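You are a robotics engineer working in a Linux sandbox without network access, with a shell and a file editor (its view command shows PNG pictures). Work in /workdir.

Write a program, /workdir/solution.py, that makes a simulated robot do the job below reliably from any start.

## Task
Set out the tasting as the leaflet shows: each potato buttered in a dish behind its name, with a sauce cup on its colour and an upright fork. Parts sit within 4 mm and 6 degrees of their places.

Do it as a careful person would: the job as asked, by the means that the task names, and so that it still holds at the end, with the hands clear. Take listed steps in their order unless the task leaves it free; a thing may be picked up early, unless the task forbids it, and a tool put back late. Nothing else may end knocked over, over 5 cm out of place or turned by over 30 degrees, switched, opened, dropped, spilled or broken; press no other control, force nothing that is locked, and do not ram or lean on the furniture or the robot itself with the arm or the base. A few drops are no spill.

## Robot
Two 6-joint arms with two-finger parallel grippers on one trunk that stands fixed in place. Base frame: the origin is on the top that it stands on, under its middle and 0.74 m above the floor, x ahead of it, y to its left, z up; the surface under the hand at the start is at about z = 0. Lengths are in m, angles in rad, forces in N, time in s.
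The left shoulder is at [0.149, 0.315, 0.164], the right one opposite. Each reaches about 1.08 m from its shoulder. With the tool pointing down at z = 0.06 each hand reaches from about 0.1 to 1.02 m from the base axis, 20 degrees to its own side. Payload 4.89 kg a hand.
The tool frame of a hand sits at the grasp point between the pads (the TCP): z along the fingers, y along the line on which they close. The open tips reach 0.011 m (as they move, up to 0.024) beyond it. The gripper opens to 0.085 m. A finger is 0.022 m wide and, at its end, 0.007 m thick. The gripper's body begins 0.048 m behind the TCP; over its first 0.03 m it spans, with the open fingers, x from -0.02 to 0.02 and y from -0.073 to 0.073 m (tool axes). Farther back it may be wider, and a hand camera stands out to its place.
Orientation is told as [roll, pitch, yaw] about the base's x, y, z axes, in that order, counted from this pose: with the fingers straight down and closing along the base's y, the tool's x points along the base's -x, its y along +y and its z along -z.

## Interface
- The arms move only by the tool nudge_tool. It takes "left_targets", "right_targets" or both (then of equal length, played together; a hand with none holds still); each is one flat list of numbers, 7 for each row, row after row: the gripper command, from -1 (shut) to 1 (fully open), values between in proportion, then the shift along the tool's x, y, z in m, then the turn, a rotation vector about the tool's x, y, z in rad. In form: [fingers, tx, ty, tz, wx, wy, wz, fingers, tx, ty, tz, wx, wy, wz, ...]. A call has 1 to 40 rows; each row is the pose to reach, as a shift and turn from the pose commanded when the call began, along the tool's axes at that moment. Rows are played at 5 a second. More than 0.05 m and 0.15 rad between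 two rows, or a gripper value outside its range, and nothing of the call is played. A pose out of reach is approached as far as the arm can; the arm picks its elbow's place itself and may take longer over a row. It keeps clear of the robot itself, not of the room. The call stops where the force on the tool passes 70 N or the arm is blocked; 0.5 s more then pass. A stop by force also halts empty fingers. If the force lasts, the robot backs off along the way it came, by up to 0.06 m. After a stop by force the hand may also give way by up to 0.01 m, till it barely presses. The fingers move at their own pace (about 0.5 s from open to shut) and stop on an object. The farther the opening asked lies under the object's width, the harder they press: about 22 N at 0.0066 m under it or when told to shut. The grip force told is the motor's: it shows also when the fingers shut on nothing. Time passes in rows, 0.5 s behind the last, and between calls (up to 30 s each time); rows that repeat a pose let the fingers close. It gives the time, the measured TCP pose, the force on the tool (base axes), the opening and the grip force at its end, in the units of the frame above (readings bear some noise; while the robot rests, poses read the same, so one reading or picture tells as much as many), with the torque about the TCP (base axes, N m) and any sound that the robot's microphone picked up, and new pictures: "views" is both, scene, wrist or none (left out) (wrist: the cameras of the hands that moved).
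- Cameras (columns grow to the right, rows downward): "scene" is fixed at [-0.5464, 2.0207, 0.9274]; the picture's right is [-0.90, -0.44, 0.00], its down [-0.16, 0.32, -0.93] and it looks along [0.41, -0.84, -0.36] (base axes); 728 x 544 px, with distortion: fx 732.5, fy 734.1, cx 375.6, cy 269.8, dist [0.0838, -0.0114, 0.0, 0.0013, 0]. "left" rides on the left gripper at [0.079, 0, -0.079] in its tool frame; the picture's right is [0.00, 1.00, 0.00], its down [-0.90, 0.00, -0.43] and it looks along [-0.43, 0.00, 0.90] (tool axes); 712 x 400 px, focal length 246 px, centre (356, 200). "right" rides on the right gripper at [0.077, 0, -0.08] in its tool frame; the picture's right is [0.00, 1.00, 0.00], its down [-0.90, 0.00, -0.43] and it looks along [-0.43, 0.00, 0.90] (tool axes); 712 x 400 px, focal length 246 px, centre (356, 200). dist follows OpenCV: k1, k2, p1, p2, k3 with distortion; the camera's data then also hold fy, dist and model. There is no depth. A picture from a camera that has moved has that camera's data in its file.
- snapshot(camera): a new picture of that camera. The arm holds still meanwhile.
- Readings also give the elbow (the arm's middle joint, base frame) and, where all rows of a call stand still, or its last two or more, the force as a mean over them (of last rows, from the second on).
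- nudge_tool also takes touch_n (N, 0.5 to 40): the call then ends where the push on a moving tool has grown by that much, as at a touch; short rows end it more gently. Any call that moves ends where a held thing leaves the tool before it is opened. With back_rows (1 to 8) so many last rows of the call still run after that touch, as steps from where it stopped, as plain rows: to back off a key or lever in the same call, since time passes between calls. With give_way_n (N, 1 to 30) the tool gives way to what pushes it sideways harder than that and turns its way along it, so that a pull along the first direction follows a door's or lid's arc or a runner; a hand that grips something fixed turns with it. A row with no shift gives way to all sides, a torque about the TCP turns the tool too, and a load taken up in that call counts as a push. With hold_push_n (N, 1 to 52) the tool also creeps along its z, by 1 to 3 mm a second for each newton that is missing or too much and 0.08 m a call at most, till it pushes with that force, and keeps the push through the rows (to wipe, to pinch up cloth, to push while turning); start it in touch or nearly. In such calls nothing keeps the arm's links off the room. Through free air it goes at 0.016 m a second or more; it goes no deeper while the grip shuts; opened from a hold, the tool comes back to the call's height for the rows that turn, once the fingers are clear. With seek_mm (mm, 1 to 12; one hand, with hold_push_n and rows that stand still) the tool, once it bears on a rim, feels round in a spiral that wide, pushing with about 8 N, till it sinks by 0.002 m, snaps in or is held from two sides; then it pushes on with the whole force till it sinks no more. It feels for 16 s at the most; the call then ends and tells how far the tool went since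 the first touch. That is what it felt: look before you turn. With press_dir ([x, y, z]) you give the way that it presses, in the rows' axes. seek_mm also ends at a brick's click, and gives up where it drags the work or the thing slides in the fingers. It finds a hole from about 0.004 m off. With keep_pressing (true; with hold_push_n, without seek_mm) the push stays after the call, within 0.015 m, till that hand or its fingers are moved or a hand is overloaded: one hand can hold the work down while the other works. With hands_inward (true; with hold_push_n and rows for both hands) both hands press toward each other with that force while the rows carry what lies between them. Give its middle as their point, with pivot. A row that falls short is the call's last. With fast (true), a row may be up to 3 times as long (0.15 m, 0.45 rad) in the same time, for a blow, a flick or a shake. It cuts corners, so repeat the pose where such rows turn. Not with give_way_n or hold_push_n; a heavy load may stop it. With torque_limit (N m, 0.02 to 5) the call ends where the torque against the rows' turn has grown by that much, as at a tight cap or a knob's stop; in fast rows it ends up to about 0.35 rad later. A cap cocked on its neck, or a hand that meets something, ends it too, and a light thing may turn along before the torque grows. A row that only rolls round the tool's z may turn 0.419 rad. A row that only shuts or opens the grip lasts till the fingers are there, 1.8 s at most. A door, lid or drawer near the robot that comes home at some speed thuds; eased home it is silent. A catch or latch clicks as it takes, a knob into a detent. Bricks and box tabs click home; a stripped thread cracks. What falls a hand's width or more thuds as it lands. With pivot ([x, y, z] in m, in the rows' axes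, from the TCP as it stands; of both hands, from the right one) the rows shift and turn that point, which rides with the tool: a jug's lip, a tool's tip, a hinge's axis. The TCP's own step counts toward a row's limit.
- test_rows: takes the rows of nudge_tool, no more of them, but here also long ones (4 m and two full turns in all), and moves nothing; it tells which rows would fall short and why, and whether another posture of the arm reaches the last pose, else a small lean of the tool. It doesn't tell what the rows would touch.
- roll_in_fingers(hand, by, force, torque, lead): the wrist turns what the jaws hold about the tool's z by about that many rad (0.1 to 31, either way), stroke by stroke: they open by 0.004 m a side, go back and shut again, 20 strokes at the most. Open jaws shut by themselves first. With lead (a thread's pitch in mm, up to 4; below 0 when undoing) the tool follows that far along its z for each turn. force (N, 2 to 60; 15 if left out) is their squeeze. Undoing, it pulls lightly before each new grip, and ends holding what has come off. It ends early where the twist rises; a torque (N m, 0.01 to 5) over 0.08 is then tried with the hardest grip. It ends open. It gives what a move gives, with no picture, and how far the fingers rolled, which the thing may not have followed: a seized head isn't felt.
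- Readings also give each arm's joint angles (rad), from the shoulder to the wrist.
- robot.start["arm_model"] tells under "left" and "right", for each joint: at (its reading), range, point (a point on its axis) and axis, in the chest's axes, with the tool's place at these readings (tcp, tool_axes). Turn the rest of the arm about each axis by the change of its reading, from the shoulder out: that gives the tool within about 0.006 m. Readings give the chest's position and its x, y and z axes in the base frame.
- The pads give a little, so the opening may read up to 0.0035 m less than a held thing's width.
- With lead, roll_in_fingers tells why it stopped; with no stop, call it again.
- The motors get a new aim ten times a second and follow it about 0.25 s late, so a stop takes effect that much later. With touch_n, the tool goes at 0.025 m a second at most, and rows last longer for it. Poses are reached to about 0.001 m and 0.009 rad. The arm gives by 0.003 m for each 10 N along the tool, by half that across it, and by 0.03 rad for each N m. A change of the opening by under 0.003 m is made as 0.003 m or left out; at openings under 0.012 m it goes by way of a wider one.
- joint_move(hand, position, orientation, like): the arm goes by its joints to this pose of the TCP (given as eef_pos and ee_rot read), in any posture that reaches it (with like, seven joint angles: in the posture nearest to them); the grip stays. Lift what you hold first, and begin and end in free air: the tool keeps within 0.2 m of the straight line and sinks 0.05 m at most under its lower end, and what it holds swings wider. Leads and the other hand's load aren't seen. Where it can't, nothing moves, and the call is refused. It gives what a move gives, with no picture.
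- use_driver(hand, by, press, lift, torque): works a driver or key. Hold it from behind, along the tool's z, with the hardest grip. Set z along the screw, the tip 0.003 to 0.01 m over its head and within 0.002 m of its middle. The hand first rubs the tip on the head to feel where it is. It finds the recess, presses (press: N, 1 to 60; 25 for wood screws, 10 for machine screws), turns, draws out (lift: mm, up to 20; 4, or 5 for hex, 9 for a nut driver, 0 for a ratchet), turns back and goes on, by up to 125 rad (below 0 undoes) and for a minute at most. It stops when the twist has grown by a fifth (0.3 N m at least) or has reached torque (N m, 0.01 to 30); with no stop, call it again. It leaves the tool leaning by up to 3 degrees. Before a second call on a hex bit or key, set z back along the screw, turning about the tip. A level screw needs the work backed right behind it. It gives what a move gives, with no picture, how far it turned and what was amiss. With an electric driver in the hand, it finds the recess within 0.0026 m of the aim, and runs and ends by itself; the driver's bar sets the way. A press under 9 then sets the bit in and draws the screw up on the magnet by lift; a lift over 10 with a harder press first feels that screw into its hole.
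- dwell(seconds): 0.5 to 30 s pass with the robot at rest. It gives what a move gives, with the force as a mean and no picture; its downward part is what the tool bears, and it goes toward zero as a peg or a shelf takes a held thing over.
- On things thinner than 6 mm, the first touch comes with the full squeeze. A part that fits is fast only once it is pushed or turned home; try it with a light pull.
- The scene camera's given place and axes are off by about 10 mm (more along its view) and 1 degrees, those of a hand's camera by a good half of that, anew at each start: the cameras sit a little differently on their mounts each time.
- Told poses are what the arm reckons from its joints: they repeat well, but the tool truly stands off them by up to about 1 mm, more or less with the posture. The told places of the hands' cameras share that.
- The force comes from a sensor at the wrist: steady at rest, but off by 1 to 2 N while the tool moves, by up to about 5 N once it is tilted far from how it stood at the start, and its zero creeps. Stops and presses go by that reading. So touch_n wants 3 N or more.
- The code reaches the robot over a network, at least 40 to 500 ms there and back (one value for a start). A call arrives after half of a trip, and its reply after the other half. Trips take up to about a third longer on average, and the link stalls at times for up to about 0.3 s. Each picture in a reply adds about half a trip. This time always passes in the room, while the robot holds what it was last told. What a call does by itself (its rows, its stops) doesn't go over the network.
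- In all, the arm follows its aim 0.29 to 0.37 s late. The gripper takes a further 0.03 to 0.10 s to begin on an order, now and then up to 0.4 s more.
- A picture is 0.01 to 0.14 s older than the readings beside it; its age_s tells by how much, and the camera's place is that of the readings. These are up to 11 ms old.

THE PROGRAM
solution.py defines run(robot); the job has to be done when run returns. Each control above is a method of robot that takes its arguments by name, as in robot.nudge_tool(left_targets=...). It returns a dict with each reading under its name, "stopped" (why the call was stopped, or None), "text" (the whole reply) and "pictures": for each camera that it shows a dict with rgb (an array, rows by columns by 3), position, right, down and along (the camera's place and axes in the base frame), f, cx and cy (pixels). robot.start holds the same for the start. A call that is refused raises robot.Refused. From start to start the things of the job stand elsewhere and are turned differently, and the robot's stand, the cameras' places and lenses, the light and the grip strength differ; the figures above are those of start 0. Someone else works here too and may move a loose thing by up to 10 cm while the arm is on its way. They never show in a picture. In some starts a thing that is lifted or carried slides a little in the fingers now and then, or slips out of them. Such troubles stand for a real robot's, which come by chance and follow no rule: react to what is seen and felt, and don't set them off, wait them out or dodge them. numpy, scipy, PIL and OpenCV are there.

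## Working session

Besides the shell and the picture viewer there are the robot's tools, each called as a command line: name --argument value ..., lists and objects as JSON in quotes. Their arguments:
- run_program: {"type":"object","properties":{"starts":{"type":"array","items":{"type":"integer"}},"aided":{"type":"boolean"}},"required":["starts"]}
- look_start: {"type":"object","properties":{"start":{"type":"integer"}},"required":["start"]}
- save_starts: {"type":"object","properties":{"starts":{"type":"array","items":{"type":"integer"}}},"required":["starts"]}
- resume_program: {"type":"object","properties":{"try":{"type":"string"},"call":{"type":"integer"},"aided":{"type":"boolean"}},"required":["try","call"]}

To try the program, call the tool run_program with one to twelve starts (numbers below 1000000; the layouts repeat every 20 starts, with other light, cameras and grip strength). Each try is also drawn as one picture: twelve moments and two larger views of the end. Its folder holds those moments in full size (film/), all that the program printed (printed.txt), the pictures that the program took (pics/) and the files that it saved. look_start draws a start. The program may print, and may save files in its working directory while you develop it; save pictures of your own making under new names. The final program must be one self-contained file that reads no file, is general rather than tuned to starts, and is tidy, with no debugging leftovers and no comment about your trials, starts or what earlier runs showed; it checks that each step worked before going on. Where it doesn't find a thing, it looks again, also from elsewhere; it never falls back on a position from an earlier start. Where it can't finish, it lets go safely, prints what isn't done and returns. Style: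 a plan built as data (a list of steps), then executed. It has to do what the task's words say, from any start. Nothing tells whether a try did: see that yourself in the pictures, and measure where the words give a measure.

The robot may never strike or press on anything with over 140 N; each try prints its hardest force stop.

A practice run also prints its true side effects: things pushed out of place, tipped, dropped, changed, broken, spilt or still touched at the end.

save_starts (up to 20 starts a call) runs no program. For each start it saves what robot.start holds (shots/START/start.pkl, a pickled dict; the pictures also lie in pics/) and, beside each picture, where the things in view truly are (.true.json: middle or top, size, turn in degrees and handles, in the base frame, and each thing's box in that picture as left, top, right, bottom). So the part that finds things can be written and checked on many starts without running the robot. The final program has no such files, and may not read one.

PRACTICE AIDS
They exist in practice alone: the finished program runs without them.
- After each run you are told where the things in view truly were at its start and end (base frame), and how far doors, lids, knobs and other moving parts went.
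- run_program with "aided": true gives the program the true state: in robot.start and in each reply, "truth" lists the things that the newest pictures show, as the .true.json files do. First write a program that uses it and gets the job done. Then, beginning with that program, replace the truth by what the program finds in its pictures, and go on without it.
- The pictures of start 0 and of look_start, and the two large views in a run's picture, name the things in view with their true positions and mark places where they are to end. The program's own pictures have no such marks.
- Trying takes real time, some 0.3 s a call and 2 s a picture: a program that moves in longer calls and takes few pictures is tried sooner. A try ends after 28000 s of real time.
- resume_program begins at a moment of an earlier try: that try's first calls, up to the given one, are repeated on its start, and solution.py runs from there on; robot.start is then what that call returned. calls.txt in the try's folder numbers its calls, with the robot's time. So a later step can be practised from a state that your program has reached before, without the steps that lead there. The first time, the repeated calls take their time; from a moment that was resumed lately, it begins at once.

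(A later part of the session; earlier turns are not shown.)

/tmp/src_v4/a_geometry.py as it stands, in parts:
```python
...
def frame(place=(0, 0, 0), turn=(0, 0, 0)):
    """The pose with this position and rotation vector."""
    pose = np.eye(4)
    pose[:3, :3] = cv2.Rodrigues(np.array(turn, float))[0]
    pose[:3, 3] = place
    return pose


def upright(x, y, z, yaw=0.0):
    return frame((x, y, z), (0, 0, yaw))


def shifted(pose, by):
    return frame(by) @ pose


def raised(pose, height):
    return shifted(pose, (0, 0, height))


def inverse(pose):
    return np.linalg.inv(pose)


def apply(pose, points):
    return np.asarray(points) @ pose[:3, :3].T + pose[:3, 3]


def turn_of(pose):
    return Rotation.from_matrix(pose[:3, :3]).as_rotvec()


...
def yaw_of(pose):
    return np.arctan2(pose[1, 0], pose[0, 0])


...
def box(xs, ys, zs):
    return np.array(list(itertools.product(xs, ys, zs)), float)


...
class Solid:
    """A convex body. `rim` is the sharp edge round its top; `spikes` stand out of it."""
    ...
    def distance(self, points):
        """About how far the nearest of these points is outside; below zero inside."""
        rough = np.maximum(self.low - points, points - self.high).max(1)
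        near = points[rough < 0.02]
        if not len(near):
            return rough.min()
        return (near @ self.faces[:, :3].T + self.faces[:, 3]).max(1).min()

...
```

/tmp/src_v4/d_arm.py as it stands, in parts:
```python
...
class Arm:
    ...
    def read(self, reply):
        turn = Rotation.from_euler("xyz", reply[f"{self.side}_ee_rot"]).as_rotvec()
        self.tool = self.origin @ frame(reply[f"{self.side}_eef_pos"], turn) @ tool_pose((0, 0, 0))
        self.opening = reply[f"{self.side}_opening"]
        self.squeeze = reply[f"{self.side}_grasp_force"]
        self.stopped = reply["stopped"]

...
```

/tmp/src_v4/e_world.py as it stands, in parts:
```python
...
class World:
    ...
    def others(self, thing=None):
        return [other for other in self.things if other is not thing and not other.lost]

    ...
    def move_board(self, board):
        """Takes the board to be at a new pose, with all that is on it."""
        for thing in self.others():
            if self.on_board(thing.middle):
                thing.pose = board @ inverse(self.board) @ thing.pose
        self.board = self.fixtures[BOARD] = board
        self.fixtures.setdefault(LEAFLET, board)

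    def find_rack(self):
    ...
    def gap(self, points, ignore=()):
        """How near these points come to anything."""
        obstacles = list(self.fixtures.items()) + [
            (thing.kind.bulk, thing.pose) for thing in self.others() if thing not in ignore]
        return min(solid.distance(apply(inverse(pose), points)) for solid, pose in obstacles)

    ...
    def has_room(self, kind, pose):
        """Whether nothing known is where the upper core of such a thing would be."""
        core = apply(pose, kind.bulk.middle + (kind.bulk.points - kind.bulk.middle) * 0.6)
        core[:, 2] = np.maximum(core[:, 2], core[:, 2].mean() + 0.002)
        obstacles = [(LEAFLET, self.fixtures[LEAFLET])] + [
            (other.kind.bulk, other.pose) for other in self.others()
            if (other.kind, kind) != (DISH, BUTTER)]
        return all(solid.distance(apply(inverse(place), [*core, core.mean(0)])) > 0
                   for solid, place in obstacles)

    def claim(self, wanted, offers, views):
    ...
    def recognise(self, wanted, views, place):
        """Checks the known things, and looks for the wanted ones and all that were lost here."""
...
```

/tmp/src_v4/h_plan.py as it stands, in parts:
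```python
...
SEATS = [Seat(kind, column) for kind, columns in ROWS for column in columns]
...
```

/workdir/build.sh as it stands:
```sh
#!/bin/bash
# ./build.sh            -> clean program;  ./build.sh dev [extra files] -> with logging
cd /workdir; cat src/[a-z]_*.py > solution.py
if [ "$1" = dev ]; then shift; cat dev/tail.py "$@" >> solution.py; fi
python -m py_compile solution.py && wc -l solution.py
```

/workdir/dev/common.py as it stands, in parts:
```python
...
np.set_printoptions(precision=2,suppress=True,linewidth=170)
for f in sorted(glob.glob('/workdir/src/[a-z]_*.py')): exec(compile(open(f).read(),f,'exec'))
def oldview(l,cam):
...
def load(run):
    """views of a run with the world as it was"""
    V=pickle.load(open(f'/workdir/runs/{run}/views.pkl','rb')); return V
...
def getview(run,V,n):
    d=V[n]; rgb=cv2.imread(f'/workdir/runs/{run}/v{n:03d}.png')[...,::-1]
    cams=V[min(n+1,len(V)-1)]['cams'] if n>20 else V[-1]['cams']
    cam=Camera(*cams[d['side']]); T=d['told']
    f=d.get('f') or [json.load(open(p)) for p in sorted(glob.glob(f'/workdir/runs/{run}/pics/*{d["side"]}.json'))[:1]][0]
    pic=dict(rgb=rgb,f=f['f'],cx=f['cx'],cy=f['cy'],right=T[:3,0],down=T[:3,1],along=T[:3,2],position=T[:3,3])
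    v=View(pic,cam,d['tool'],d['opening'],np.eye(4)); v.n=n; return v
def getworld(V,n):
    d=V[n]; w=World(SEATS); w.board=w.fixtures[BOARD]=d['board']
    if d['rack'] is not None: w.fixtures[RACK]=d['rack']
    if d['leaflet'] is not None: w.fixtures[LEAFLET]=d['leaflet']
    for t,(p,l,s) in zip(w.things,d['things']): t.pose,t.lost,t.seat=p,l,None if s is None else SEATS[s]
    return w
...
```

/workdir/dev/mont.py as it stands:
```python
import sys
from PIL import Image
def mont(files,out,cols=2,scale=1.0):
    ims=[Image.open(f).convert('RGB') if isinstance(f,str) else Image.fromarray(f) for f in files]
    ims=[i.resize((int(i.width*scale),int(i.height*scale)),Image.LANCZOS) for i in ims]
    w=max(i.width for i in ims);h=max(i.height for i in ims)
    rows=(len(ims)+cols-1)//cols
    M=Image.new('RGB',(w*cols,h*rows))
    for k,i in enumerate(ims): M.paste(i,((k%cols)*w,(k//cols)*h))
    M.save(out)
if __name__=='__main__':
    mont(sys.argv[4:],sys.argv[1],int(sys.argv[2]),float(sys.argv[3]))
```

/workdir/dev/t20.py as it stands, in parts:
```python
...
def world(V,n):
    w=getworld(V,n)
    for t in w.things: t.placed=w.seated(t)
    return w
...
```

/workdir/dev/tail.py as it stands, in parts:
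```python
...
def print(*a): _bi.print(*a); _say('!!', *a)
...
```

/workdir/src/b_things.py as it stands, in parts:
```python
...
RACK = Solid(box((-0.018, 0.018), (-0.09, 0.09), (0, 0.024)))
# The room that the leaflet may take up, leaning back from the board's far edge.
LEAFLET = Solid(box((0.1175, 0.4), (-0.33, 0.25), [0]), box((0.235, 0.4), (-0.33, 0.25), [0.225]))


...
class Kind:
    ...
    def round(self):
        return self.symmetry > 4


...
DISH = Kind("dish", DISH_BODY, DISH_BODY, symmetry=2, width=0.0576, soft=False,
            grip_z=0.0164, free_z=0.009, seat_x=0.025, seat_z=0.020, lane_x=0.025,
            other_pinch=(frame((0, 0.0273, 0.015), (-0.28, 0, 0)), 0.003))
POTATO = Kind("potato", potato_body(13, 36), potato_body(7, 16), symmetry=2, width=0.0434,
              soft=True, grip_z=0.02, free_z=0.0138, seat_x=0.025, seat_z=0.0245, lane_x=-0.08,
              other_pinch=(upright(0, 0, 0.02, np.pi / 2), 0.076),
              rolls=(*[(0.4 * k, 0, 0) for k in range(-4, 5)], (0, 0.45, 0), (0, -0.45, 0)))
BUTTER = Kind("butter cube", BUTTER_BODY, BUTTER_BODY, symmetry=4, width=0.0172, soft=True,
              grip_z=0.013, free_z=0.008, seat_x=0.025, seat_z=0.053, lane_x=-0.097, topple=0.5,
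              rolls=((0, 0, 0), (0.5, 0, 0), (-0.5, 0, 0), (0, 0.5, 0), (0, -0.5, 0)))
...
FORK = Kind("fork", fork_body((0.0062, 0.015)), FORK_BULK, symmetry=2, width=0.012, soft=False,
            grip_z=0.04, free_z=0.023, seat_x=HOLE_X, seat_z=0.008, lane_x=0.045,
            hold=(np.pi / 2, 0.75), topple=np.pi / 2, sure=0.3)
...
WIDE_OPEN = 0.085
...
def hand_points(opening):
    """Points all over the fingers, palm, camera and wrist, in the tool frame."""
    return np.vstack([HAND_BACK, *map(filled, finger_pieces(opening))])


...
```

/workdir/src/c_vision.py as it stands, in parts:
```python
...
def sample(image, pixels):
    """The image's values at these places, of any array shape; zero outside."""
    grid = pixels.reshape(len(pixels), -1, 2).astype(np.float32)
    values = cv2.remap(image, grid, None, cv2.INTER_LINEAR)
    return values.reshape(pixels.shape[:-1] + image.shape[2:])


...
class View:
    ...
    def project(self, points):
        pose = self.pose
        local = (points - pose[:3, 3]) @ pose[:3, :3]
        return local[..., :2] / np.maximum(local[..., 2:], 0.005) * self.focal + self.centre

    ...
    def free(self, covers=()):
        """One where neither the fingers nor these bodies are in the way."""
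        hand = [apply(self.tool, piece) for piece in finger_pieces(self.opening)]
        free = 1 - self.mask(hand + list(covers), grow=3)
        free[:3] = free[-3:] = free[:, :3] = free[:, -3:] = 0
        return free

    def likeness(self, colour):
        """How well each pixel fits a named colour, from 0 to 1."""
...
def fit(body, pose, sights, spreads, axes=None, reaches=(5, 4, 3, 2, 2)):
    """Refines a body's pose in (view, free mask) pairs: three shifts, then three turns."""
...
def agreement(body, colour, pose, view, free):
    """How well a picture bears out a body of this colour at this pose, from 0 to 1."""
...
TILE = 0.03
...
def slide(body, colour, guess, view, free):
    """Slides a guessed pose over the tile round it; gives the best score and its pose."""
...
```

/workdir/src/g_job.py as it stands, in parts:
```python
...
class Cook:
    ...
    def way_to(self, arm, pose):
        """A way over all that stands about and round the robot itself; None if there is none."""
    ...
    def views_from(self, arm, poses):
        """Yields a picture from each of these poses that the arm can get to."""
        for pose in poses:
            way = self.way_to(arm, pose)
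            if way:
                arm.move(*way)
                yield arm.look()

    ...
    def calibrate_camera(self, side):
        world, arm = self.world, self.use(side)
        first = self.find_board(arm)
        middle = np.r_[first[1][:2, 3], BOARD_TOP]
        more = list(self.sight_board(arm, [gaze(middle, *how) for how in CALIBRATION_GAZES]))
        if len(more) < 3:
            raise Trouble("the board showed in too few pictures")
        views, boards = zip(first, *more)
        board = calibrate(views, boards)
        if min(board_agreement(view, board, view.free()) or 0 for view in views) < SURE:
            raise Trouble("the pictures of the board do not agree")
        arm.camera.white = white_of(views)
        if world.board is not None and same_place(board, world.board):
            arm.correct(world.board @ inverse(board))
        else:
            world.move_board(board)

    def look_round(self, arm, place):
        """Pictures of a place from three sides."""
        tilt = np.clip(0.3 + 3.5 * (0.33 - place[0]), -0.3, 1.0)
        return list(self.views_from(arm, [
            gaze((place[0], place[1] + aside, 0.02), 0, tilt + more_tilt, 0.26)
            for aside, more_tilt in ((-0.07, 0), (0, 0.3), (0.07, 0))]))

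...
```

View /tmp/m.png

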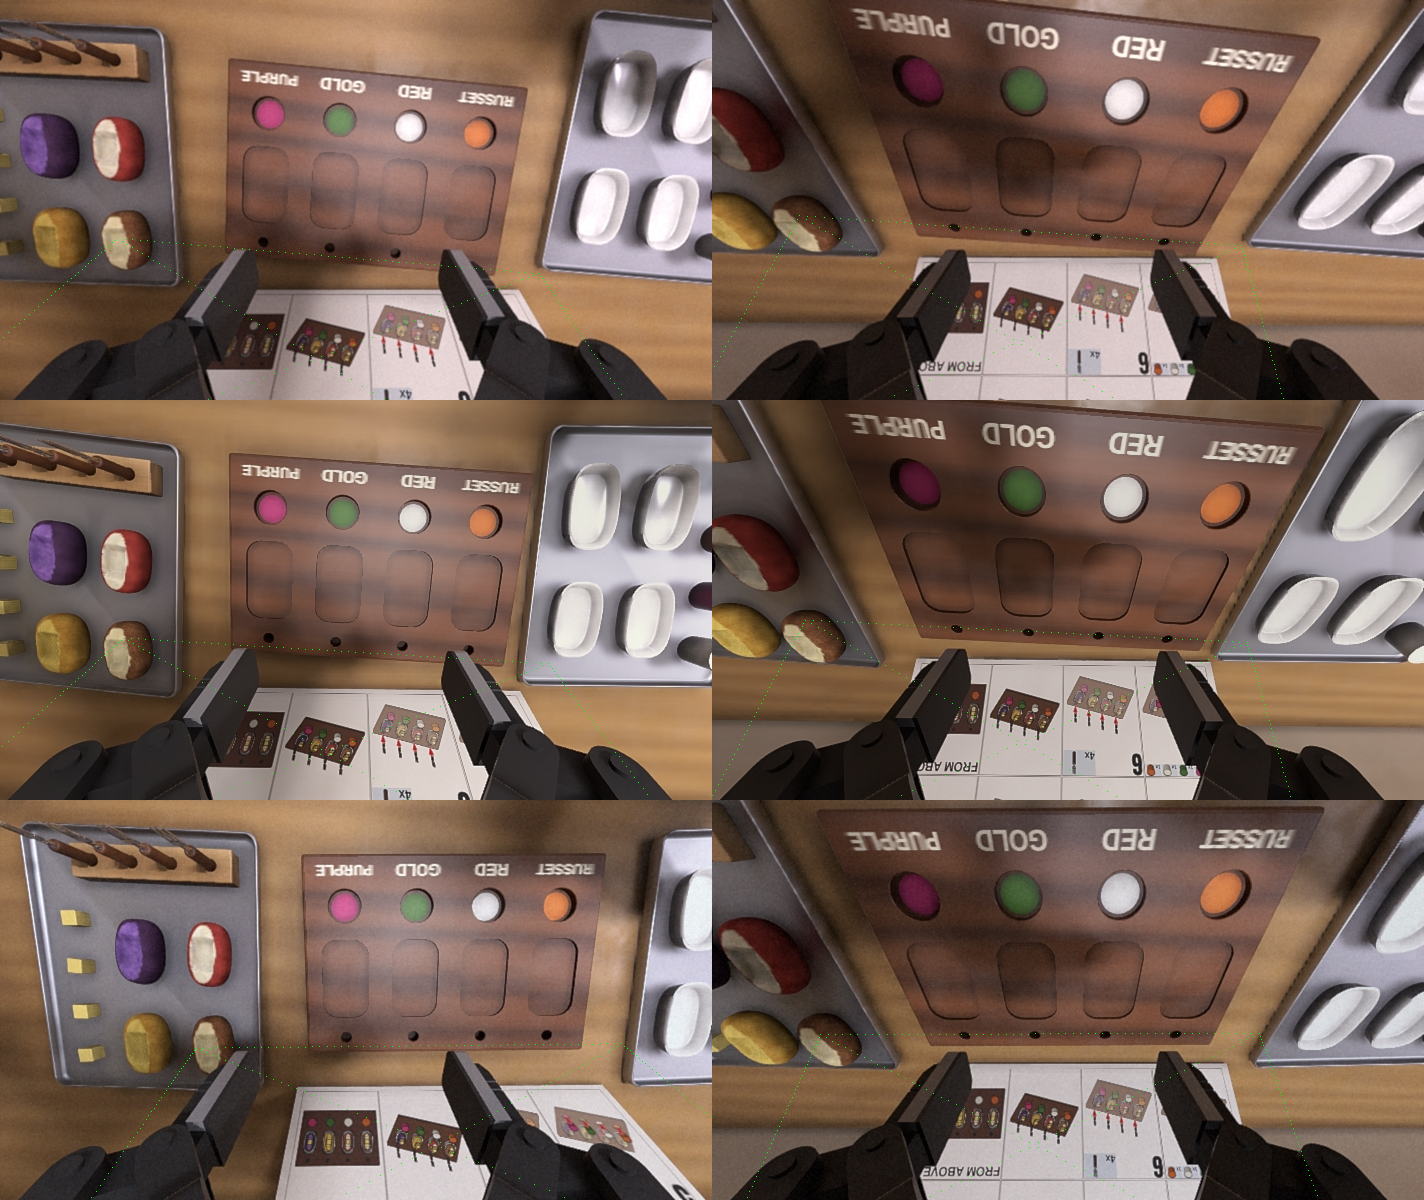

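```bash
cd /workdir/dev; cat > t4.py <<'E'
exec(open('common.py').read())
SHEET=Solid(box((0,0.002),(-0.21,0.21),[0]),box((0.134,0.136),(-0.21,0.21),[0.265]))
def find_leaflet(board,views,spreads):
    sights=[(v,v.free()) for v in views]
    guesses=[slide(SHEET,'white',upright(*(board[:3,3]+(x,y,0))),*s) for x,y,_ in box(np.arange(.12,.25,TILE),np.arange(-.15,.16,TILE),[0]) for s in sights]
    guesses.sort(key=itemgetter(0),reverse=True)
    fits=[fit(SHEET,g,sights,spreads) for _,g in guesses[:10]]
    sc=[[agreement(SHEET,'white',p,*s) for s in sights] for p in fits]
    k=int(np.argmax(np.sum(sc,1))); return fits[k],np.array(sc[k]),guesses[0][0]
seen={}
for d in sorted(glob.glob('/workdir/runs/*'),reverse=True):
    run=os.path.basename(d); s=int(run.split('start')[1])%20
    if s in seen or not os.path.exists(d+'/views.pkl'): continue
    try:
        V=load(run); w=getworld(V,7); views=[getview(run,V,n) for n in range(5)]
    except Exception as e: continue
    t=time.process_time(); p,sc,g=find_leaflet(w.board,views,[.005,.005,.003,0,.05,.02]); seen[s]=1
    print(run,'board',w.board[:2,3]*1000,round(np.degrees(yaw_of(w.board)),1),'leaf',p[:3,3]*1000,np.degrees(turn_of(p)),'rel',(p-w.board)[:2,3]*1000,sc,round(time.process_time()-t,1))
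E
python t4.py
```

```text
027_start129 board [344.77 -22.88] 2.7 leaf [ 507.66 -156.25    7.5 ] [0.   3.3  0.09] rel [ 162.9  -133.37] [0.41 0.55 0.   0.   0.  ] 1.1
027_start120 board [363.35  30.22] -0.4 leaf [502.42 128.03   4.81] [0.   3.33 0.22] rel [139.07  97.81] [0.42 0.58 0.   0.   0.  ] 0.9
027_start119 board [334.01  23.51] -2.8 leaf [496.33 128.33   2.84] [0.   1.89 0.4 ] rel [162.31 104.83] [0.  0.6 0.  0.  0. ] 0.9
027_start118 board [323.41 116.48] 0.4 leaf [496.   135.01   0.86] [ 0.   -0.66 -0.61] rel [172.59  18.54] [0.55 0.   0.   0.   0.  ] 0.9
027_start117 board [328.58  12.81] 0.8 leaf [510.59 126.87   6.49] [ 0.    4.48 -0.81] rel [182.02 114.06] [0.   0.57 0.   0.   0.  ] 0.9
027_start116 board [331.49  69.51] 0.1 leaf [510.9  174.08  -0.54] [0.   2.24 0.24] rel [179.4  104.57] [0.29 0.61 0.   0.   0.  ] 0.9
027_start115 board [344.95  22.51] -1.1 leaf [483.1  -94.09  -0.12] [ 0.    0.54 -1.14] rel [ 138.15 -116.61] [0.16 0.46 0.   0.   0.  ] 0.9
027_start114 board [341.8   22.46] -5.0 leaf [501.75 -86.52   4.45] [ 0.    2.67 -0.13] rel [ 159.95 -108.98] [0.   0.59 0.   0.   0.  ] 0.9
025_start113 board [355.31  25.51] -2.4 leaf [501.29 127.82   4.34] [0.   2.92 0.2 ] rel [145.98 102.3 ] [0.27 0.57 0.   0.   0.  ] 1.0
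025_start112 board [318.63  28.96] -1.1 leaf [ 494.34 -130.98    1.92] [ 0.    1.01 -1.48] rel [ 175.7  -159.94] [0.35 0.49 0.   0.   0.  ] 0.9
025_start111 board [322.57  17.2 ] 3.1 leaf [513.03 120.64  -2.07] [ 0.   -0.52 -0.28] rel [190.46 103.44] [0.3  0.48 0.   0.   0.  ] 1.0
025_start110 board [333.9   18.55] -0.3 leaf [502.94 -86.87   4.04] [ 0.    2.67 -0.09] rel [ 169.05 -105.43] [0.   0.55 0.   0.   0.  ] 0.9
025_start108 board [326.12  12.85] 1.1 leaf [472.78 126.49   3.73] [0.   1.33 1.03] rel [146.66 113.64] [0.32 0.41 0.   0.   0.  ] 0.9
025_start107 board [325.87  21.69] -0.4 leaf [464.3  137.55   2.15] [ 0.    1.95 -0.22] rel [138.43 115.86] [0.12 0.3  0.24 0.   0.  ] 0.9
025_start106 board [356.1   13.62] -2.5 leaf [502.38 127.06   4.68] [0.   2.41 0.14] rel [146.28 113.44] [0.   0.54 0.   0.   0.  ] 0.9
024_start5 board [352.23  12.64] 1.5 leaf [512.31 128.69   5.79] [0.   3.17 0.5 ] rel [160.08 116.05] [0.   0.54 0.   0.   0.  ] 1.0
024_start4 board [321.96 108.93] 0.3 leaf [502.84 205.62   4.65] [0.   2.76 0.08] rel [180.88  96.7 ] [0.   0.57 0.   0.   0.  ] 0.9
023_start103 board [331.29  29.89] -1.2 leaf [508.29 125.61   6.96] [ 0.    3.79 -0.19] rel [177.01  95.72] [0.   0.59 0.   0.   0.  ] 0.9
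023_start102 board [350.56  15.75] 2.3 leaf [506.05 -87.92   1.25] [0.   2.56 0.01] rel [ 155.48 -103.66] [0.  0.8 0.  0.  0. ] 0.9
023_start101 board [347.95  24.13] 2.6 leaf [506.56 125.23   2.37] [0.   2.55 0.1 ] rel [158.61 101.1 ] [0.   0.61 0.   0.   0.  ] 0.9
```

```bash
cd /workdir/dev; cat > t4.py <<'E'
exec(open('common.py').read())
def spot_leaflet(views, board):
    up, across, _ = box(np.arange(-0.018, 0.08, 0.004), np.arange(-0.245, 0.25, 0.01), [0]).T
    points = np.c_[np.where(up > 0, 0.52 * up, up), across, np.maximum(up, 0)]
    signs = np.where((up > 0) & (abs(across) < 0.21), 1, -1)
    votes = [(view, (view.likeness("white") - 0.5) * view.free()) for view in views]
    poses = [shifted(frame(board[:3, 3]), by) for by in box(np.arange(0.11, 0.25, 0.004), np.arange(-0.15, 0.16, 0.01), [0])]
    sc=[sum(sample(vote, view.project(apply(pose, points))) @ signs for view, vote in votes) for pose in poses]
    k=int(np.argmax(sc)); p=poses[k]
    tot=sum(abs(sample(vote, view.project(apply(p, points)))).sum() for view, vote in votes)
    return p,sc[k],tot
seen={}
for d in sorted(glob.glob('/workdir/runs/*'),reverse=True):
    run=os.path.basename(d); s=int(run.split('start')[1])
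    if s in seen or not os.path.exists(d+'/views.pkl') or len(seen)>34: continue
    try:
        V=load(run); w=getworld(V,7); views=[getview(run,V,n) for n in range(5)]
    except Exception as e: continue
    t=time.process_time(); p,sc,g=spot_leaflet(views,w.board); seen[s]=1
    print(s%20,run,'leaf',(p[:2,3]*1000).round(),'rel',((p-w.board)[:2,3]*1000).round(),round(sc),round(g),round(time.process_time()-t,1))
E
python t4.py | sort -n
```

```text
0 022_start0 leaf [502.  21.] rel [138. -10.] 1377 1645 0.3
0 023_start100 leaf [506.  21.] rel [142. -10.] 1443 1741 0.3
0 027_start120 leaf [501.  20.] rel [138. -10.] 1514 1755 0.3
1 022_start1 leaf [502.  24.] rel [154.   0.] 1361 1703 0.3
1 023_start101 leaf [502.  14.] rel [154. -10.] 1337 1645 0.3
2 022_start2 leaf [505. -85.] rel [ 154. -100.] 1616 1812 0.3
2 023_start102 leaf [501. -84.] rel [ 150. -100.] 1569 1811 0.3
3 022_start3 leaf [506.  19.] rel [174. -10.] 1414 1659 0.3
3 023_start103 leaf [505.  20.] rel [174. -10.] 1317 1553 0.3
4 023_start104 leaf [505.  98.] rel [182. -10.] 1374 1642 0.3
4 024_start4 leaf [504.  99.] rel [182. -10.] 1331 1562 0.3
5 023_start105 leaf [507.  23.] rel [154.  10.] 1351 1676 0.3
5 024_start5 leaf [506.  23.] rel [154.  10.] 1318 1652 0.3
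6 024_start6 leaf [503.  24.] rel [146.  10.] 1405 1676 0.3
6 025_start106 leaf [502.  24.] rel [146.  10.] 1303 1609 0.3
7 024_start7 leaf [503.  -7.] rel [178. -30.] 1372 1611 0.3
7 025_start107 leaf [504.  12.] rel [178. -10.] 1311 1586 0.3
8 025_start108 leaf [472.  23.] rel [146.  10.] 1216 1630 0.3
9 026_start109 leaf [504. -54.] rel [158. -30.] 1312 1559 0.3
9 027_start129 leaf [503. -53.] rel [158. -30.] 1385 1624 0.3
10 025_start110 leaf [504.  19.] rel [170.   0.] 1337 1547 0.3
11 025_start111 leaf [505.  17.] rel [182.   0.] 1372 1662 0.3
12 021_start52 leaf [505. -30.] rel [186. -60.] 1303 1568 0.3
12 025_start112 leaf [501. -31.] rel [182. -60.] 1337 1625 0.3
13 025_start113 leaf [501.  26.] rel [146.   0.] 1426 1731 0.3
14 021_start34 leaf [504.  22.] rel [162.   0.] 1406 1683 0.3
14 027_start114 leaf [504.  22.] rel [162.   0.] 1324 1602 0.3
15 021_start35 leaf [502.  22.] rel [158.   0.] 1529 1763 0.3
15 027_start115 leaf [503.  -7.] rel [158. -30.] 1402 1651 0.3
16 027_start116 leaf [505.  80.] rel [174.  10.] 1286 1622 0.3
17 021_start37 leaf [501.  23.] rel [174.  10.] 1362 1643 0.3
17 027_start117 leaf [503.  23.] rel [174.  10.] 1287 1542 0.3
18 026_start18 leaf [497. 138.] rel [174.  20.] 1452 1727 0.3
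18 027_start118 leaf [497. 136.] rel [174.  20.] 1325 1662 0.3
19 027_start119 leaf [504.  14.] rel [170. -10.] 1217 1547 0.3
```

```bash
cd /workdir; n=$(grep -n "did not get there" runs/027_start119/out.txt | head -1 | cut -d: -f1); sed -n "$((n-12)),$((n+8))p" runs/027_start119/out.txt | cut -c1-220; tail -6 runs/027_start119/out.txt | cut -c1-220; echo; n=$(grep -n "not seen where" runs/027_start115/out.txt | head -1 | cut -d: -f1); sed -n "$((n-14)),$((n+3))p" runs/027_start115/out.txt | cut -c1-220;  sed -n "$((n+3)),$((n+70))p" runs/027_start115/out.txt | grep "purple\|grasp\|==" | cut -c1-200; echo;  n=$(grep -n "not between" runs/027_start120/out.txt | head -1 | cut -d: -f1); sed -n "$((n-10)),$((n+30))p" runs/027_start120/out.txt | grep -v "cup\|view" | cut -c1-200; grep FINAL runs/027*/out.txt
```

```text
  track the brown fork ok [0.71, 0.71, 0.71, 0.71] moved [0.6 0.3 0. ] SEAT 1.3mm 0.0deg 
  track the brown fork ok [0.68, 0.68, 0.68, 0.14] moved [0.8 0.3 0. ] SEAT 0.5mm 0.0deg 
  track the brown fork ok [0.66, 0.66, 0.33, 0.66] moved [ 0.8 -0.1  0. ] SEAT 0.8mm 0.0deg 
  track the brown fork ok [0.65, 0.09, 0.66, 0.66] moved [ 1.1 -0.3  0. ] SEAT 1.1mm 0.0deg 
== putting right the dish at PURPLE
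== putting right the dish at GOLD
== putting right the dish at RED
== putting right the dish at RUSSET
== putting right the potato at RUSSET
   #8407 t4412.6 r n11 [173.  -77.9 111. ] [0.002, 1.002, 0.005] ask 85.0 op 85.3/0.0 F[-0.6, 1.0, 1.7] 
  view 252
   #8410 t4415.1 r n7 [198.   -7.2  69.4] [-0.023, 1.224, -0.021] ask 85.0 op 85.3/0.1 F[4.4, 2.0, 26.9] 
!! putting right the potato at RUSSET: the right arm did not get there: fell short
   #8412 t4417.2 r n6 [172.2 -79.3 105.9] [0.016, 1.075, 0.01] ask 85.0 op 85.3/0.1 F[-0.3, 1.8, 1.0] 
!! putting right the potato at RUSSET: the right arm did not get there: fell short
   #8414 t4418.9 r n4 [172.7 -77.5 111.3] [0.002, 1.002, 0.009] ask 85.0 op 85.3/0.0 F[0.0, 0.8, 1.6] 
  view 253
   #8417 t4421.4 r n7 [198.1  -7.2  69.5] [-0.014, 1.22, -0.023] ask 85.0 op 85.3/0.1 F[5.3, -0.3, 27.8] 
!! putting right the potato at RUSSET: the right arm did not get there: fell short
   #8419 t4423.5 r n6 [172.4 -79.8 105.8] [0.014, 1.077, 0.016] ask 85.0 op 85.3/0.1 F[0.0, 1.7, 1.5] 
!! putting right the potato at RUSSET: the right arm did not get there: fell short
== putting right the fork at RED
== putting right the fork at RUSSET
== clearing the hands
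   #8449 t4453.4 r n18 [ 420.7 -440.1  279.4] [0.002, 0.003, 0.0] ask 85.0 op 85.3/0.1 F[1.2, 0.6, 0.5] 
!! Not done: the potato at RUSSET; the butter cube at RUSSET
FINAL d0:0.8/1.3 d2:1.1/0.1 d3:1.2/0.7 d1:0.8/0.3 p0:369.9/86.2? p1:0.7/0.9 p2:0.9/1.3 p3:2.4/0.7 b3:1.2/0.2 b2:1.0/0.6 b1:0.7/0.3 s3:0.6/0.0 s2:0.8/0.0 s1:0.3/0.0 s0:1.2/0.0 f3:1.3/0.0 f2:0.5/0.0 f0:0.8/0.0 f1:1.1/0.0

   #209 t326.6 r n2 [ 302.9 -366.    40.8] [0.005, 0.147, 0.031] ask 59.4 op 59.2/0.0 F[-0.5, -0.1, -0.1] 
   #210 t327.7 r n1 [ 303.1 -365.8   40.8] [-0.003, 0.148, 0.03] ask 44.5 op 44.4/0.1 F[-0.7, -0.5, 0.2] 
   #211 t328.6 r n1 [ 303.2 -365.9   40.9] [-0.003, 0.148, 0.03] ask 42.3 op 42.4/2.7 F[-0.9, -0.3, 0.7] 
   #212 t331.2 r n9 [ 302.2 -365.5   84.9] [0.003, 0.152, 0.031] ask 42.3 op 42.4/2.6 F[-0.2, 0.6, -1.2] 
   #213 t336.3 r n22 [ 370.6 -104.2   87.5] [-0.003, 0.15, -0.021] ask 42.3 op 42.4/2.9 F[-1.0, -0.3, -1.3] 
  view 52
  hold unmoved 0.47 [0.67, 0.76, 0.77, 0.56, 0.65, 0.63, 0.58, 0.55, 0.38, 0.31] slid [-0.1  0.5 -0. ] [-0.   0.  -0.2] 
  boardfit n 71 0.97 [-0.1  0.1]
   #215 t337.8 r n3 [ 369.5 -104.4   76.7] [-0.003, 0.15, -0.012] ask 42.3 op 42.4/3.2 F[-0.7, 0.2, -0.6] 
   #216 t341.7 r n16 [ 369.9 -104.1   62.3] [0.003, 0.154, -0.011] ask 42.3 op 42.4/3.5 F[-1.1, -0.4, -1.2] 
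   #217 t342.8 r n1 [ 369.6 -104.2   62.4] [0.007, 0.148, -0.016] ask 49.4 op 49.1/0.0 F[-1.0, -0.1, -0.8] 
   #218 t344.6 r n5 [ 369.9 -104.   122.3] [0.007, 0.148, -0.018] ask 49.4 op 49.1/0.0 F[-0.6, 0.3, -0.9] 
  view 53
  track the purple potato ok [0.64, 0.68] moved [-0.5  2.2  0. ] SEAT 2.2mm 4.5deg 
!! setting out the potato at PURPLE: the purple potato is not seen where it was put
   #221 t346.8 r n6 [ 397.  -171.6  187.2] [0.0, 0.169, 0.005] ask 85.0 op 85.3/0.0 F[-1.2, 0.4, -0.5] 
  view 54
   #224 t348.9 r n6 [ 444.9 -101.8  169.4] [-0.002, 0.469, -0.002] ask 85.0 op 85.3/0.0 F[-1.3, 0.3, -0.1] 
  cand the purple potato 2.5s 0.85@37,-10 0.54@36,-10 0.54@37,-11 0.51@37,-11 0.51@38,-10 0.48@38,-10 0.47@38,-10 0.38@36,-11
  found the purple potato [ 367.5 -103.1   24.1] yaw -1.2 lean 0.0 
== setting out the butter cube at RUSSET
  grasp right cost 0.04 tilt 0.15 side -0 goal 0 w 0.0172 open 0.0332 0.3s
== setting out the butter cube at RED
  grasp right cost 0.07 tilt 0.15 side -0 goal 0 w 0.0172 open 0.0332 0.3s
== setting out the butter cube at GOLD
  grasp right cost 0.01 tilt 0.15 side -0 goal 0 w 0.0172 open 0.0332 0.2s

== setting out the dish at PURPLE
  grasp left cost 0.03 tilt 0.15 side -0 goal 0 w 0.0576 open 0.0736 0.2s
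   #65 t104.2 l n10 [288.3 306.4  94.3] [-0.002, 0.152, 0.108] ask 73.6 op 74.5/0.1 F[-0.2, 0.1, -0.4] 
  track the white dish ok [0.91, 0.91] moved [-0.6  1.3  0. ]  
  track the white dish ok [0.84, 0.84] moved [-0.4 -0.1  0. ]  
   #67 t109.6 l n20 [287.4 308.1  33. ] [0.0, 0.148, 0.092] ask 73.6 op 74.5/0.1 F[-0.4, -0.1, 0.2] 
  track the white dish LOST [0.11, 0.29] moved [0. 0. 0.]  
   #69 t111.9 l n5 [287.5 308.2  92.9] [0.0, 0.148, 0.092] ask 73.6 op 74.5/0.1 F[0.0, 0.0, -0.6] 
!! setting out the dish at PURPLE: the white dish is not between the fingers
   #71 t114.4 l n7 [361.1 236.8 170.6] [0.005, 0.464, -0.005] ask 85.0 op 85.1/0.0 F[0.2, 0.4, -0.8] 
   #74 t117.0 l n6 [402.8 307.9 141.1] [-0.007, 0.761, -0.003] ask 85.0 op 85.1/0.0 F[1.3, -0.5, -0.8] 
   #77 t119.6 l n6 [362.  376.9 171.6] [0.003, 0.459, -0.009] ask 85.0 op 85.1/0.1 F[0.1, -0.1, -0.3] 
  track the white dish ok [0.84, 0.84, 0.84, 0.84] moved [ 0.5 -0.1  0. ]  
  track the white dish ok [0.85, 0.7, 0.64, 0.85] moved [-2.1  0.6  0. ]  
  cand the white dish 14.4s 0.76@31,32 0.55@31,32 0.50@32,32 0.50@29,40 0.49@33,32 0.49@36,23 0.47@36,23 0.46@47,31 0.45@35,23 0.44@32,32 0.43@33,23 0.41@33,23 0.41@35,23 0.41@33,31 0.40@22,46 0.38@48
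  found the white dish [313.4 316.5   3.9] yaw 5.7 lean 0.0 
  grasp left cost 0.03 tilt 0.15 side -0 goal 0 w 0.0576 open 0.0736 0.2s
   #82 t138.7 l n7 [316.5 315.7  94.4] [0.002, 0.15, 0.097] ask 73.6 op 74.5/0.0 F[-0.4, 0.3, -0.2] 
  track the white dish ok [0.94, 0.94] moved [-0.5  0.3  0. ]  
   #84 t144.1 l n20 [317.2 316.1  33.6] [0.002, 0.152, 0.106] ask 73.6 op 74.5/0.1 F[-0.2, 0.1, 0.0] 
  track the white dish ok [0.8, 0.8] moved [-0.2 -0.4  0. ]  
   #86 t145.8 l n2 [316.4 315.5  33.3] [-0.007, 0.15, 0.105] ask 73.6 op 74.5/0.0 F[0.2, 0.0, 0.2] 
   #87 t147.0 l n1 [316.4 315.4  33.3] [-0.007, 0.15, 0.096] ask 60.6 op 61.3/0.0 F[0.2, 0.0, 0.4] 
   #88 t148.3 l n1 [316.4 315.4  33.4] [-0.007, 0.15, 0.096] ask 51.6 op 57.7/20.8 F[0.0, -0.2, 0.9] 
   #89 t151.0 l n9 [316.3 315.5  78.3] [0.002, 0.15, 0.106] ask 51.6 op 57.7/20.4 F[0.1, 0.9, -1.4] 
   #90 t157.1 l n26 [388.2 -96.4  75.7] [-0.002, 0.15, -0.016] ask 51.6 op 57.7/20.7 F[0.3, 0.7, -0.7] 
  hold unmoved 0.51 [0.76, 0.96, 0.83, 0.66, 0.82, 0.85, 0.85, 0.78, 0.78, 0.44] slid [ 0.1 -0.6  0.1] [ 0.  -0.   0.2] 
  boardfit n 84 0.98 [ 0.3 -0. ]
   #92 t158.9 l n3 [389.8 -96.7  64.8] [-0.002, 0.15, -0.016] ask 51.6 op 57.7/20.8 F[-0.1, 0.2, -0.4] 
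   #93 t162.9 l n16 [389.4 -96.4  50. ] [-0.002, 0.15, -0.016] ask 51.6 op 57.7/21.2 F[-0.1, -0.6, -0.4] 
runs/027_start114/out.txt:FINAL d0:0.1/0.3 d1:1.5/3.2 d2:1.0/1.8 d3:0.6/0.0 p1:0.9/0.5 p2:1.3/0.0 p3:0.7/1.0 b1:1.3/0.3 b3:0.2/0.0 b2:1.0/0.1 s3:0.4/0.0 s2:0.2/0.0 s1:0.7/0.0 s0:1.1/0.0 f3:0.2/0.0 f2:0.7/0.0 f0:1.1/0.0 f1:0.9/0.0
runs/027_start115/out.txt:FINAL d0:0.8/0.5 d3:2.0/2.4 d1:0.9/0.0 d2:1.4/1.5 p0:0.1/1.0 p1:0.5/1.0 p2:1.1/1.6 p3:1.0/0.6 b2:1.0/0.3 b0:0.3/0.5 b3:0.2/0.2 b1:1.5/0.9 s3:0.4/0.0 s2:1.1/0.0 s1:0.9/0.0 s0:0.9/0.0 f0:0.5/0.0 f3:1.7/0.0 f2:0.4/0.0 f1:0.3/0.0
runs/027_start116/out.txt:FINAL d0:1.1/0.5 d3:1.3/0.8 d1:1.1/0.1 d2:0.5/0.3 p0:1.2/1.7 p1:0.7/0.3 p2:0.2/1.0 p3:1.5/0.5 b2:1.1/0.1 b0:0.6/0.2 b1:0.7/0.2 b3:1.1/0.6 s3:0.6/0.0 s2:0.2/0.0 s1:0.1/0.0 s0:0.7/0.0 f3:0.7/0.0 f2:0.7/0.0 f1:0.4/0.0 f0:0.9/0.0
runs/027_start117/out.txt:FINAL d0:0.7/1.5 d1:1.8/0.8 d3:0.9/1.1 d2:1.1/0.9 p0:0.6/1.0 p1:0.5/0.1 p2:0.5/0.7 p3:0.1/0.0 b0:0.7/0.3 b1:0.3/0.2 b3:0.5/1.0 b2:0.7/0.6 s3:1.6/0.0 s2:0.8/0.0 s1:0.5/0.0 s0:1.0/0.0 f3:0.5/0.0 f1:0.8/0.0 f0:0.7/0.0 f2:0.9/0.0
runs/027_start118/out.txt:FINAL d3:0.6/0.1 d0:0.6/0.3 d1:0.6/1.4 d2:0.2/0.5 p0:0.6/0.9 p1:0.4/0.6 p2:0.8/1.3 p3:0.4/0.2 b2:0.5/1.1 b3:0.8/0.0 b0:0.2/0.6 b1:1.0/0.3 s3:1.4/0.0 s2:1.0/0.0 s1:0.3/0.0 s0:0.7/0.0 f1:0.5/0.0 f2:0.7/0.0 f3:0.1/0.0 f0:0.6/0.0
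runs/027_start119/out.txt:FINAL d0:0.8/1.3 d2:1.1/0.1 d3:1.2/0.7 d1:0.8/0.3 p0:369.9/86.2? p1:0.7/0.9 p2:0.9/1.3 p3:2.4/0.7 b3:1.2/0.2 b2:1.0/0.6 b1:0.7/0.3 s3:0.6/0.0 s2:0.8/0.0 s1:0.3/0.0 s0:1.2/0.0 f3:1.3/0.0 f2:0.5/0.0 f0:0.8/0.0 f1:1.1/0.0
runs/027_start120/out.txt:FINAL d1:0.8/1.4 d0:0.2/0.4 d2:0.9/0.2 d3:0.8/0.4 p0:0.5/0.8 p1:1.0/0.7 p2:0.9/0.4 p3:0.2/0.6 b2:0.7/0.1 b3:0.9/0.5 b1:1.4/0.3 b0:1.0/1.2 s3:0.4/0.0 s2:0.3/0.0 s1:1.0/0.0 s0:1.4/0.0 f0:0.3/0.0 f3:0.6/0.0 f2:0.3/0.0 f1:0.6/0.0
runs/027_start129/out.txt:FINAL d1:0.2/0.5 d0:1.8/1.3 d2:1.0/0.2 d3:0.8/0.5 p0:1.0/1.6 p1:0.9/0.4 p2:0.9/0.8 p3:1.2/0.2 b0:1.1/0.1 b2:1.4/0.2 b1:1.1/0.8 b3:0.5/0.5 s3:0.6/0.0 s2:0.4/0.0 s1:1.0/0.0 s0:0.9/0.0 f3:0.6/0.0 f0:0.6/0.0 f2:0.9/0.0 f1:0.1/0.0
```

```bash
cd /workdir; cp -r src /tmp/src_v5; cat dev/ed.py; python - <<'E'
exec(open('dev/ed.py').read())
import inspect
def S(f,a,b):
    p='/workdir/src/'+f; s=open(p).read(); assert s.count(a)==1,(f,a,s.count(a)); open(p,'w').write(s.replace(a,b))
S('b_things.py','''# The room that the leaflet may take up, leaning back from the board's far edge.
LEAFLET = Solid(box((0.1175, 0.4), (-0.33, 0.25), [0]), box((0.235, 0.4), (-0.33, 0.25), [0.225]))
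''','''# The leaflet leans back from its foot; its solid includes some room to spare.
LEAFLET_HALF_WIDTH, LEAFLET_SLANT = 0.21, 0.52
LEAFLET = Solid(box((-0.02, 0.22), (-0.25, 0.25), [0]), box((0.12, 0.22), (-0.25, 0.25), [0.27]))
''')
s=open('src/c_vision.py').read().rstrip('\n')
s+='''


def spot_leaflet(views, board):
    """The middle of the leaflet's foot: where a white sheet begins behind the board."""
    up, across, _ = box(np.arange(-0.018, 0.08, 0.004), np.arange(-0.245, 0.25, 0.01), [0]).T
    points = np.c_[np.where(up > 0, LEAFLET_SLANT * up, up), across, np.maximum(up, 0)]
    on_sheet = np.where((up > 0) & (abs(across) < LEAFLET_HALF_WIDTH), 1, -1)
    whiteness = [(view, (view.likeness("white") - 0.5) * view.free()) for view in views]
    feet = board[:3, 3] + box(np.arange(0.13, 0.25, 0.004), np.arange(-0.15, 0.16, 0.01), [0])
    return frame(max(feet, key=lambda foot: sum(
        sample(white, view.project(foot + points)) @ on_sheet for view, white in whiteness)))


'''
open('src/c_vision.py','w').write(s)
S('e_world.py','''        self.fixtures.setdefault(LEAFLET, board)
''','')
S('e_world.py','''        obstacles = [(LEAFLET, self.fixtures[LEAFLET])] + [
            (other.kind.bulk, other.pose) for other in self.others()
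            if (other.kind, kind) != (DISH, BUTTER)]
        return all(solid.distance(apply(inverse(place), [*core, core.mean(0)])) > 0
                   for solid, place in obstacles)
''','''        heart = core.mean(0)
        return self.gap([heart], ignore=self.things) > 0 and all(
            other.kind.bulk.distance(apply(inverse(other.pose), [*core, heart])) > 0
            for other in self.others() if (other.kind, kind) != (DISH, BUTTER))
''')
S('g_job.py','''        for pose in poses:
            way = self.way_to(arm, pose)
''','''        for pose in poses:
            while self.world.gap(apply(pose, hand_points(WIDE_OPEN))) < 0.02:
                pose = raised(pose, 0.01)
            way = self.way_to(arm, pose)
''')
S('g_job.py','''        else:
            world.move_board(board)
''','''        else:
            world.move_board(board)
            world.fixtures[LEAFLET] = spot_leaflet(views, board)
''')
S('g_job.py','''0, tilt + more_tilt, 0.26)''','''0, min(tilt + more_tilt, 1.0), 0.26)''')
E
./build.sh dev; cd dev; cat > t1.py <<'E'
exec(open('common.py').read())
seen={}
for d in sorted(glob.glob('/workdir/runs/*'),reverse=True):
    run=os.path.basename(d); s=int(run.split('start')[1])%20
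    if s in seen or not os.path.exists(d+'/views.pkl') or run.startswith('026'): continue
    V=load(run); b=V[5]['board']; views=[getview(run,V,n) for n in range(8)]; seen[s]=1
    w=World(SEATS); w.move_board(b); w.fixtures[LEAFLET]=spot_leaflet(views[:5],b)
    T=[t for t in w.things if t.kind in (POTATO,BUTTER,FORK)]
    w.recognise(T,views[5:],np.r_[b[:2,3]+(-0.02,-0.37),0])
    L=inverse(w.fixtures[LEAFLET])
    g=[(LEAFLET.distance(apply(L@v['tool'],hand_points(v['opening']))),n) for n,v in enumerate(V)]
    print(s,run,[str(t) for t in T if t.lost],'thing gap',round(1000*min(LEAFLET.distance(apply(L,t.points)) for t in T if not t.lost)),'hand gap',[(round(a*1000),n) for a,n in sorted(g)[:3]])
E
python t1.py | sort -n
```

```text
def sub(f,a,b):
    f='/workdir/'+f; s=open(f).read(); assert s.count(a)==1,(f,a,s.count(a)); open(f,'w').write(s.replace(a,b))
def cut(f,a,b,new):
    f='/workdir/'+f; s=open(f).read(); assert s.count(a)==1,(f,a,s.count(a)); i=s.index(a); j=s.index(b,i); open(f,'w').write(s[:i]+new+s[j:])
1760 solution.py
0 027_start120 ['the brown fork', 'the brown fork', 'the brown fork'] thing gap 39 hand gap [(13, 98), (14, 94), (16, 90)]
1 023_start101 [] thing gap 25 hand gap [(21, 62), (21, 46), (21, 18)]
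2 023_start102 ['the brown fork'] thing gap 29 hand gap [(20, 22), (22, 77), (22, 55)]
3 023_start103 [] thing gap 26 hand gap [(20, 21), (24, 104), (25, 106)]
4 024_start4 [] thing gap 41 hand gap [(21, 54), (22, 78), (23, 35)]
5 024_start5 [] thing gap 44 hand gap [(1, 134), (2, 148), (2, 172)]
6 025_start106 [] thing gap 24 hand gap [(16, 94), (17, 90), (19, 86)]
7 025_start107 [] thing gap 39 hand gap [(21, 41), (21, 27), (21, 62)]
8 025_start108 [] thing gap 21 hand gap [(-9, 53), (13, 111), (15, 50)]
9 027_start129 [] thing gap 31 hand gap [(20, 90), (22, 18), (22, 46)]
10 025_start110 [] thing gap 32 hand gap [(21, 14), (25, 103), (25, 59)]
11 025_start111 [] thing gap 26 hand gap [(22, 59), (23, 14), (24, 35)]
12 025_start112 [] thing gap 30 hand gap [(20, 21), (21, 99), (22, 101)]
13 025_start113 [] thing gap 34 hand gap [(14, 101), (17, 97), (21, 61)]
14 027_start114 [] thing gap 38 hand gap [(-22, 224), (-22, 18), (-22, 81)]
15 027_start115 ['the brown fork'] thing gap 41 hand gap [(25, 108), (25, 110), (26, 32)]
16 027_start116 [] thing gap 38 hand gap [(25, 99), (26, 101), (27, 13)]
17 027_start117 [] thing gap 37 hand gap [(22, 99), (22, 101), (24, 13)]
18 027_start118 [] thing gap 41 hand gap [(-30, 69), (-29, 27), (-28, 21)]
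19 027_start119 [] thing gap 29 hand gap [(-23, 18), (-23, 61), (-23, 169)]
```

```bash
cd /workdir; for r in 027_start120 023_start102 027_start115; do sed -n '/surveying the right/,/calibrating the left/p' runs/$r/out.txt | grep "fork\|view" | cut -c1-170; done; python - <<'E'
import cv2,numpy as np
ims=[cv2.imread(f'runs/027_start120/v{n:03d}.png')[:200,130:580] for n in (5,6,7,8,9,10)]
cv2.imwrite('/tmp/m.png',np.vstack([np.hstack(ims[:3]),np.hstack(ims[3:])]))
E
```

```text
  view 5
  view 6
  view 7
  cand the brown fork 1.0s 0.54@20,-39
  found the brown fork [ 200.4 -388.8    8. ] yaw -0.4 lean 0.0 
  view 8
  view 9
  view 10
  track the brown fork ok [0.72, 0.72, 0.72, 0.72] moved [ 0.4 -0.2  0. ]  
  cand the brown fork 0.9s 0.79@19,-26 0.78@19,-26 0.76@20,-30 0.76@19,-30 0.71@20,-35 0.46@20,-26 0.42@20,-26
  found the brown fork [ 192.4 -257.     8. ] yaw -0.4 lean 0.0 
  found the brown fork [ 195.  -301.1    8. ] yaw -0.4 lean 0.0 
  found the brown fork [ 198.1 -345.1    8. ] yaw -0.4 lean 0.0 
  view 5
  view 6
  view 7
  cand the brown fork 1.3s 0.72@20,-27 0.69@20,-31 0.64@20,-40 0.63@20,-40
  found the brown fork [ 201.5 -267.4    8. ] yaw 6.5 lean 0.0 
  found the brown fork [ 199.6 -311.4    7.8] yaw -1.4 lean 0.0 
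  found the brown fork [ 195.9 -399.1    8. ] yaw 3.5 lean 0.0 
  view 8
  view 9
  view 10
  track the brown fork ok [0.79, 0.79, 0.79, 0.79] moved [ 0.1 -0.1  0. ]  
  track the brown fork ok [0.74, 0.74, 0.74, 0.74] moved [ 0.2 -0.3  0. ]  
  cand the brown fork 1.1s 0.78@20,-36 0.57@20,-35 0.51@19,-36 0.46@19,-35
  found the brown fork [ 197.9 -355.3    7.9] yaw -1.3 lean 0.0 
  view 5
  view 6
  view 7
  cand the brown fork 1.2s 0.67@21,-42 0.64@19,-29 0.62@20,-33
  found the brown fork [ 206.8 -420.5    8. ] yaw -1.1 lean 0.0 
  found the brown fork [ 192.  -289.2    8. ] yaw -1.1 lean 0.0 
  found the brown fork [ 196.9 -332.9    8. ] yaw -1.1 lean 0.0 
  view 8
  view 9
  view 10
  cand the brown fork 1.0s
  view 11
  view 12
  view 13
  track the brown fork ok [0.71, 0.71, 0.71, 0.71] moved [0.3 0.  0. ]  
  track the brown fork ok [0.65, 0.65, 0.65, 0.65] moved [ 0.3 -0.1  0. ]  
  cand the brown fork 1.1s 0.64@20,-38 0.63@20,-38
  found the brown fork [ 202.3 -376.7    8. ] yaw -1.1 lean 0.0 
```

View /tmp/m.png

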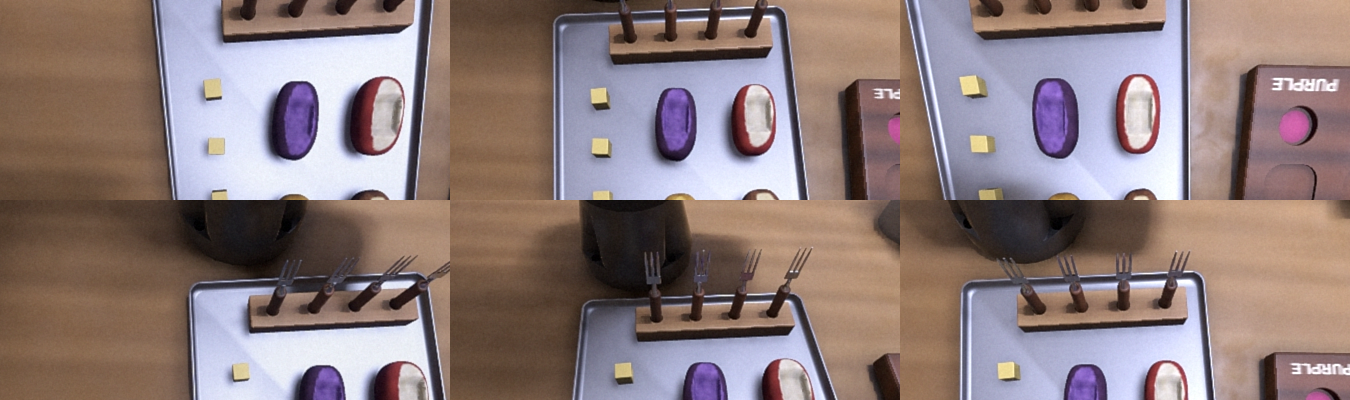

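```bash
cd /workdir; ./build.sh; awk 'length>100{print FILENAME": "FNR": "length}' solution.py; python - <<'E'
import ast,re,collections
s=open('solution.py').read(); t=ast.parse(s)
names=[]
for n in ast.walk(t):
    if isinstance(n,(ast.FunctionDef,ast.ClassDef)): names.append(n.name)
for n in t.body:
    if isinstance(n,ast.Assign):
        names+=[x.id for tt in n.targets for x in ast.walk(tt) if isinstance(x,ast.Name)]
    if isinstance(n,(ast.Import,ast.ImportFrom)): names+=[a.asname or a.name for a in n.names]
print([n for n in names if len(re.findall(r'\b'+n+r'\b',s))<2])
print(re.findall(r'\n\n\n\n.*',s))
E
python -m pyflakes solution.py 2>&1 | head; ./build.sh dev
```

```text
1681 solution.py
[]
[]
python3.13: No module named pyflakes
1760 solution.py
```

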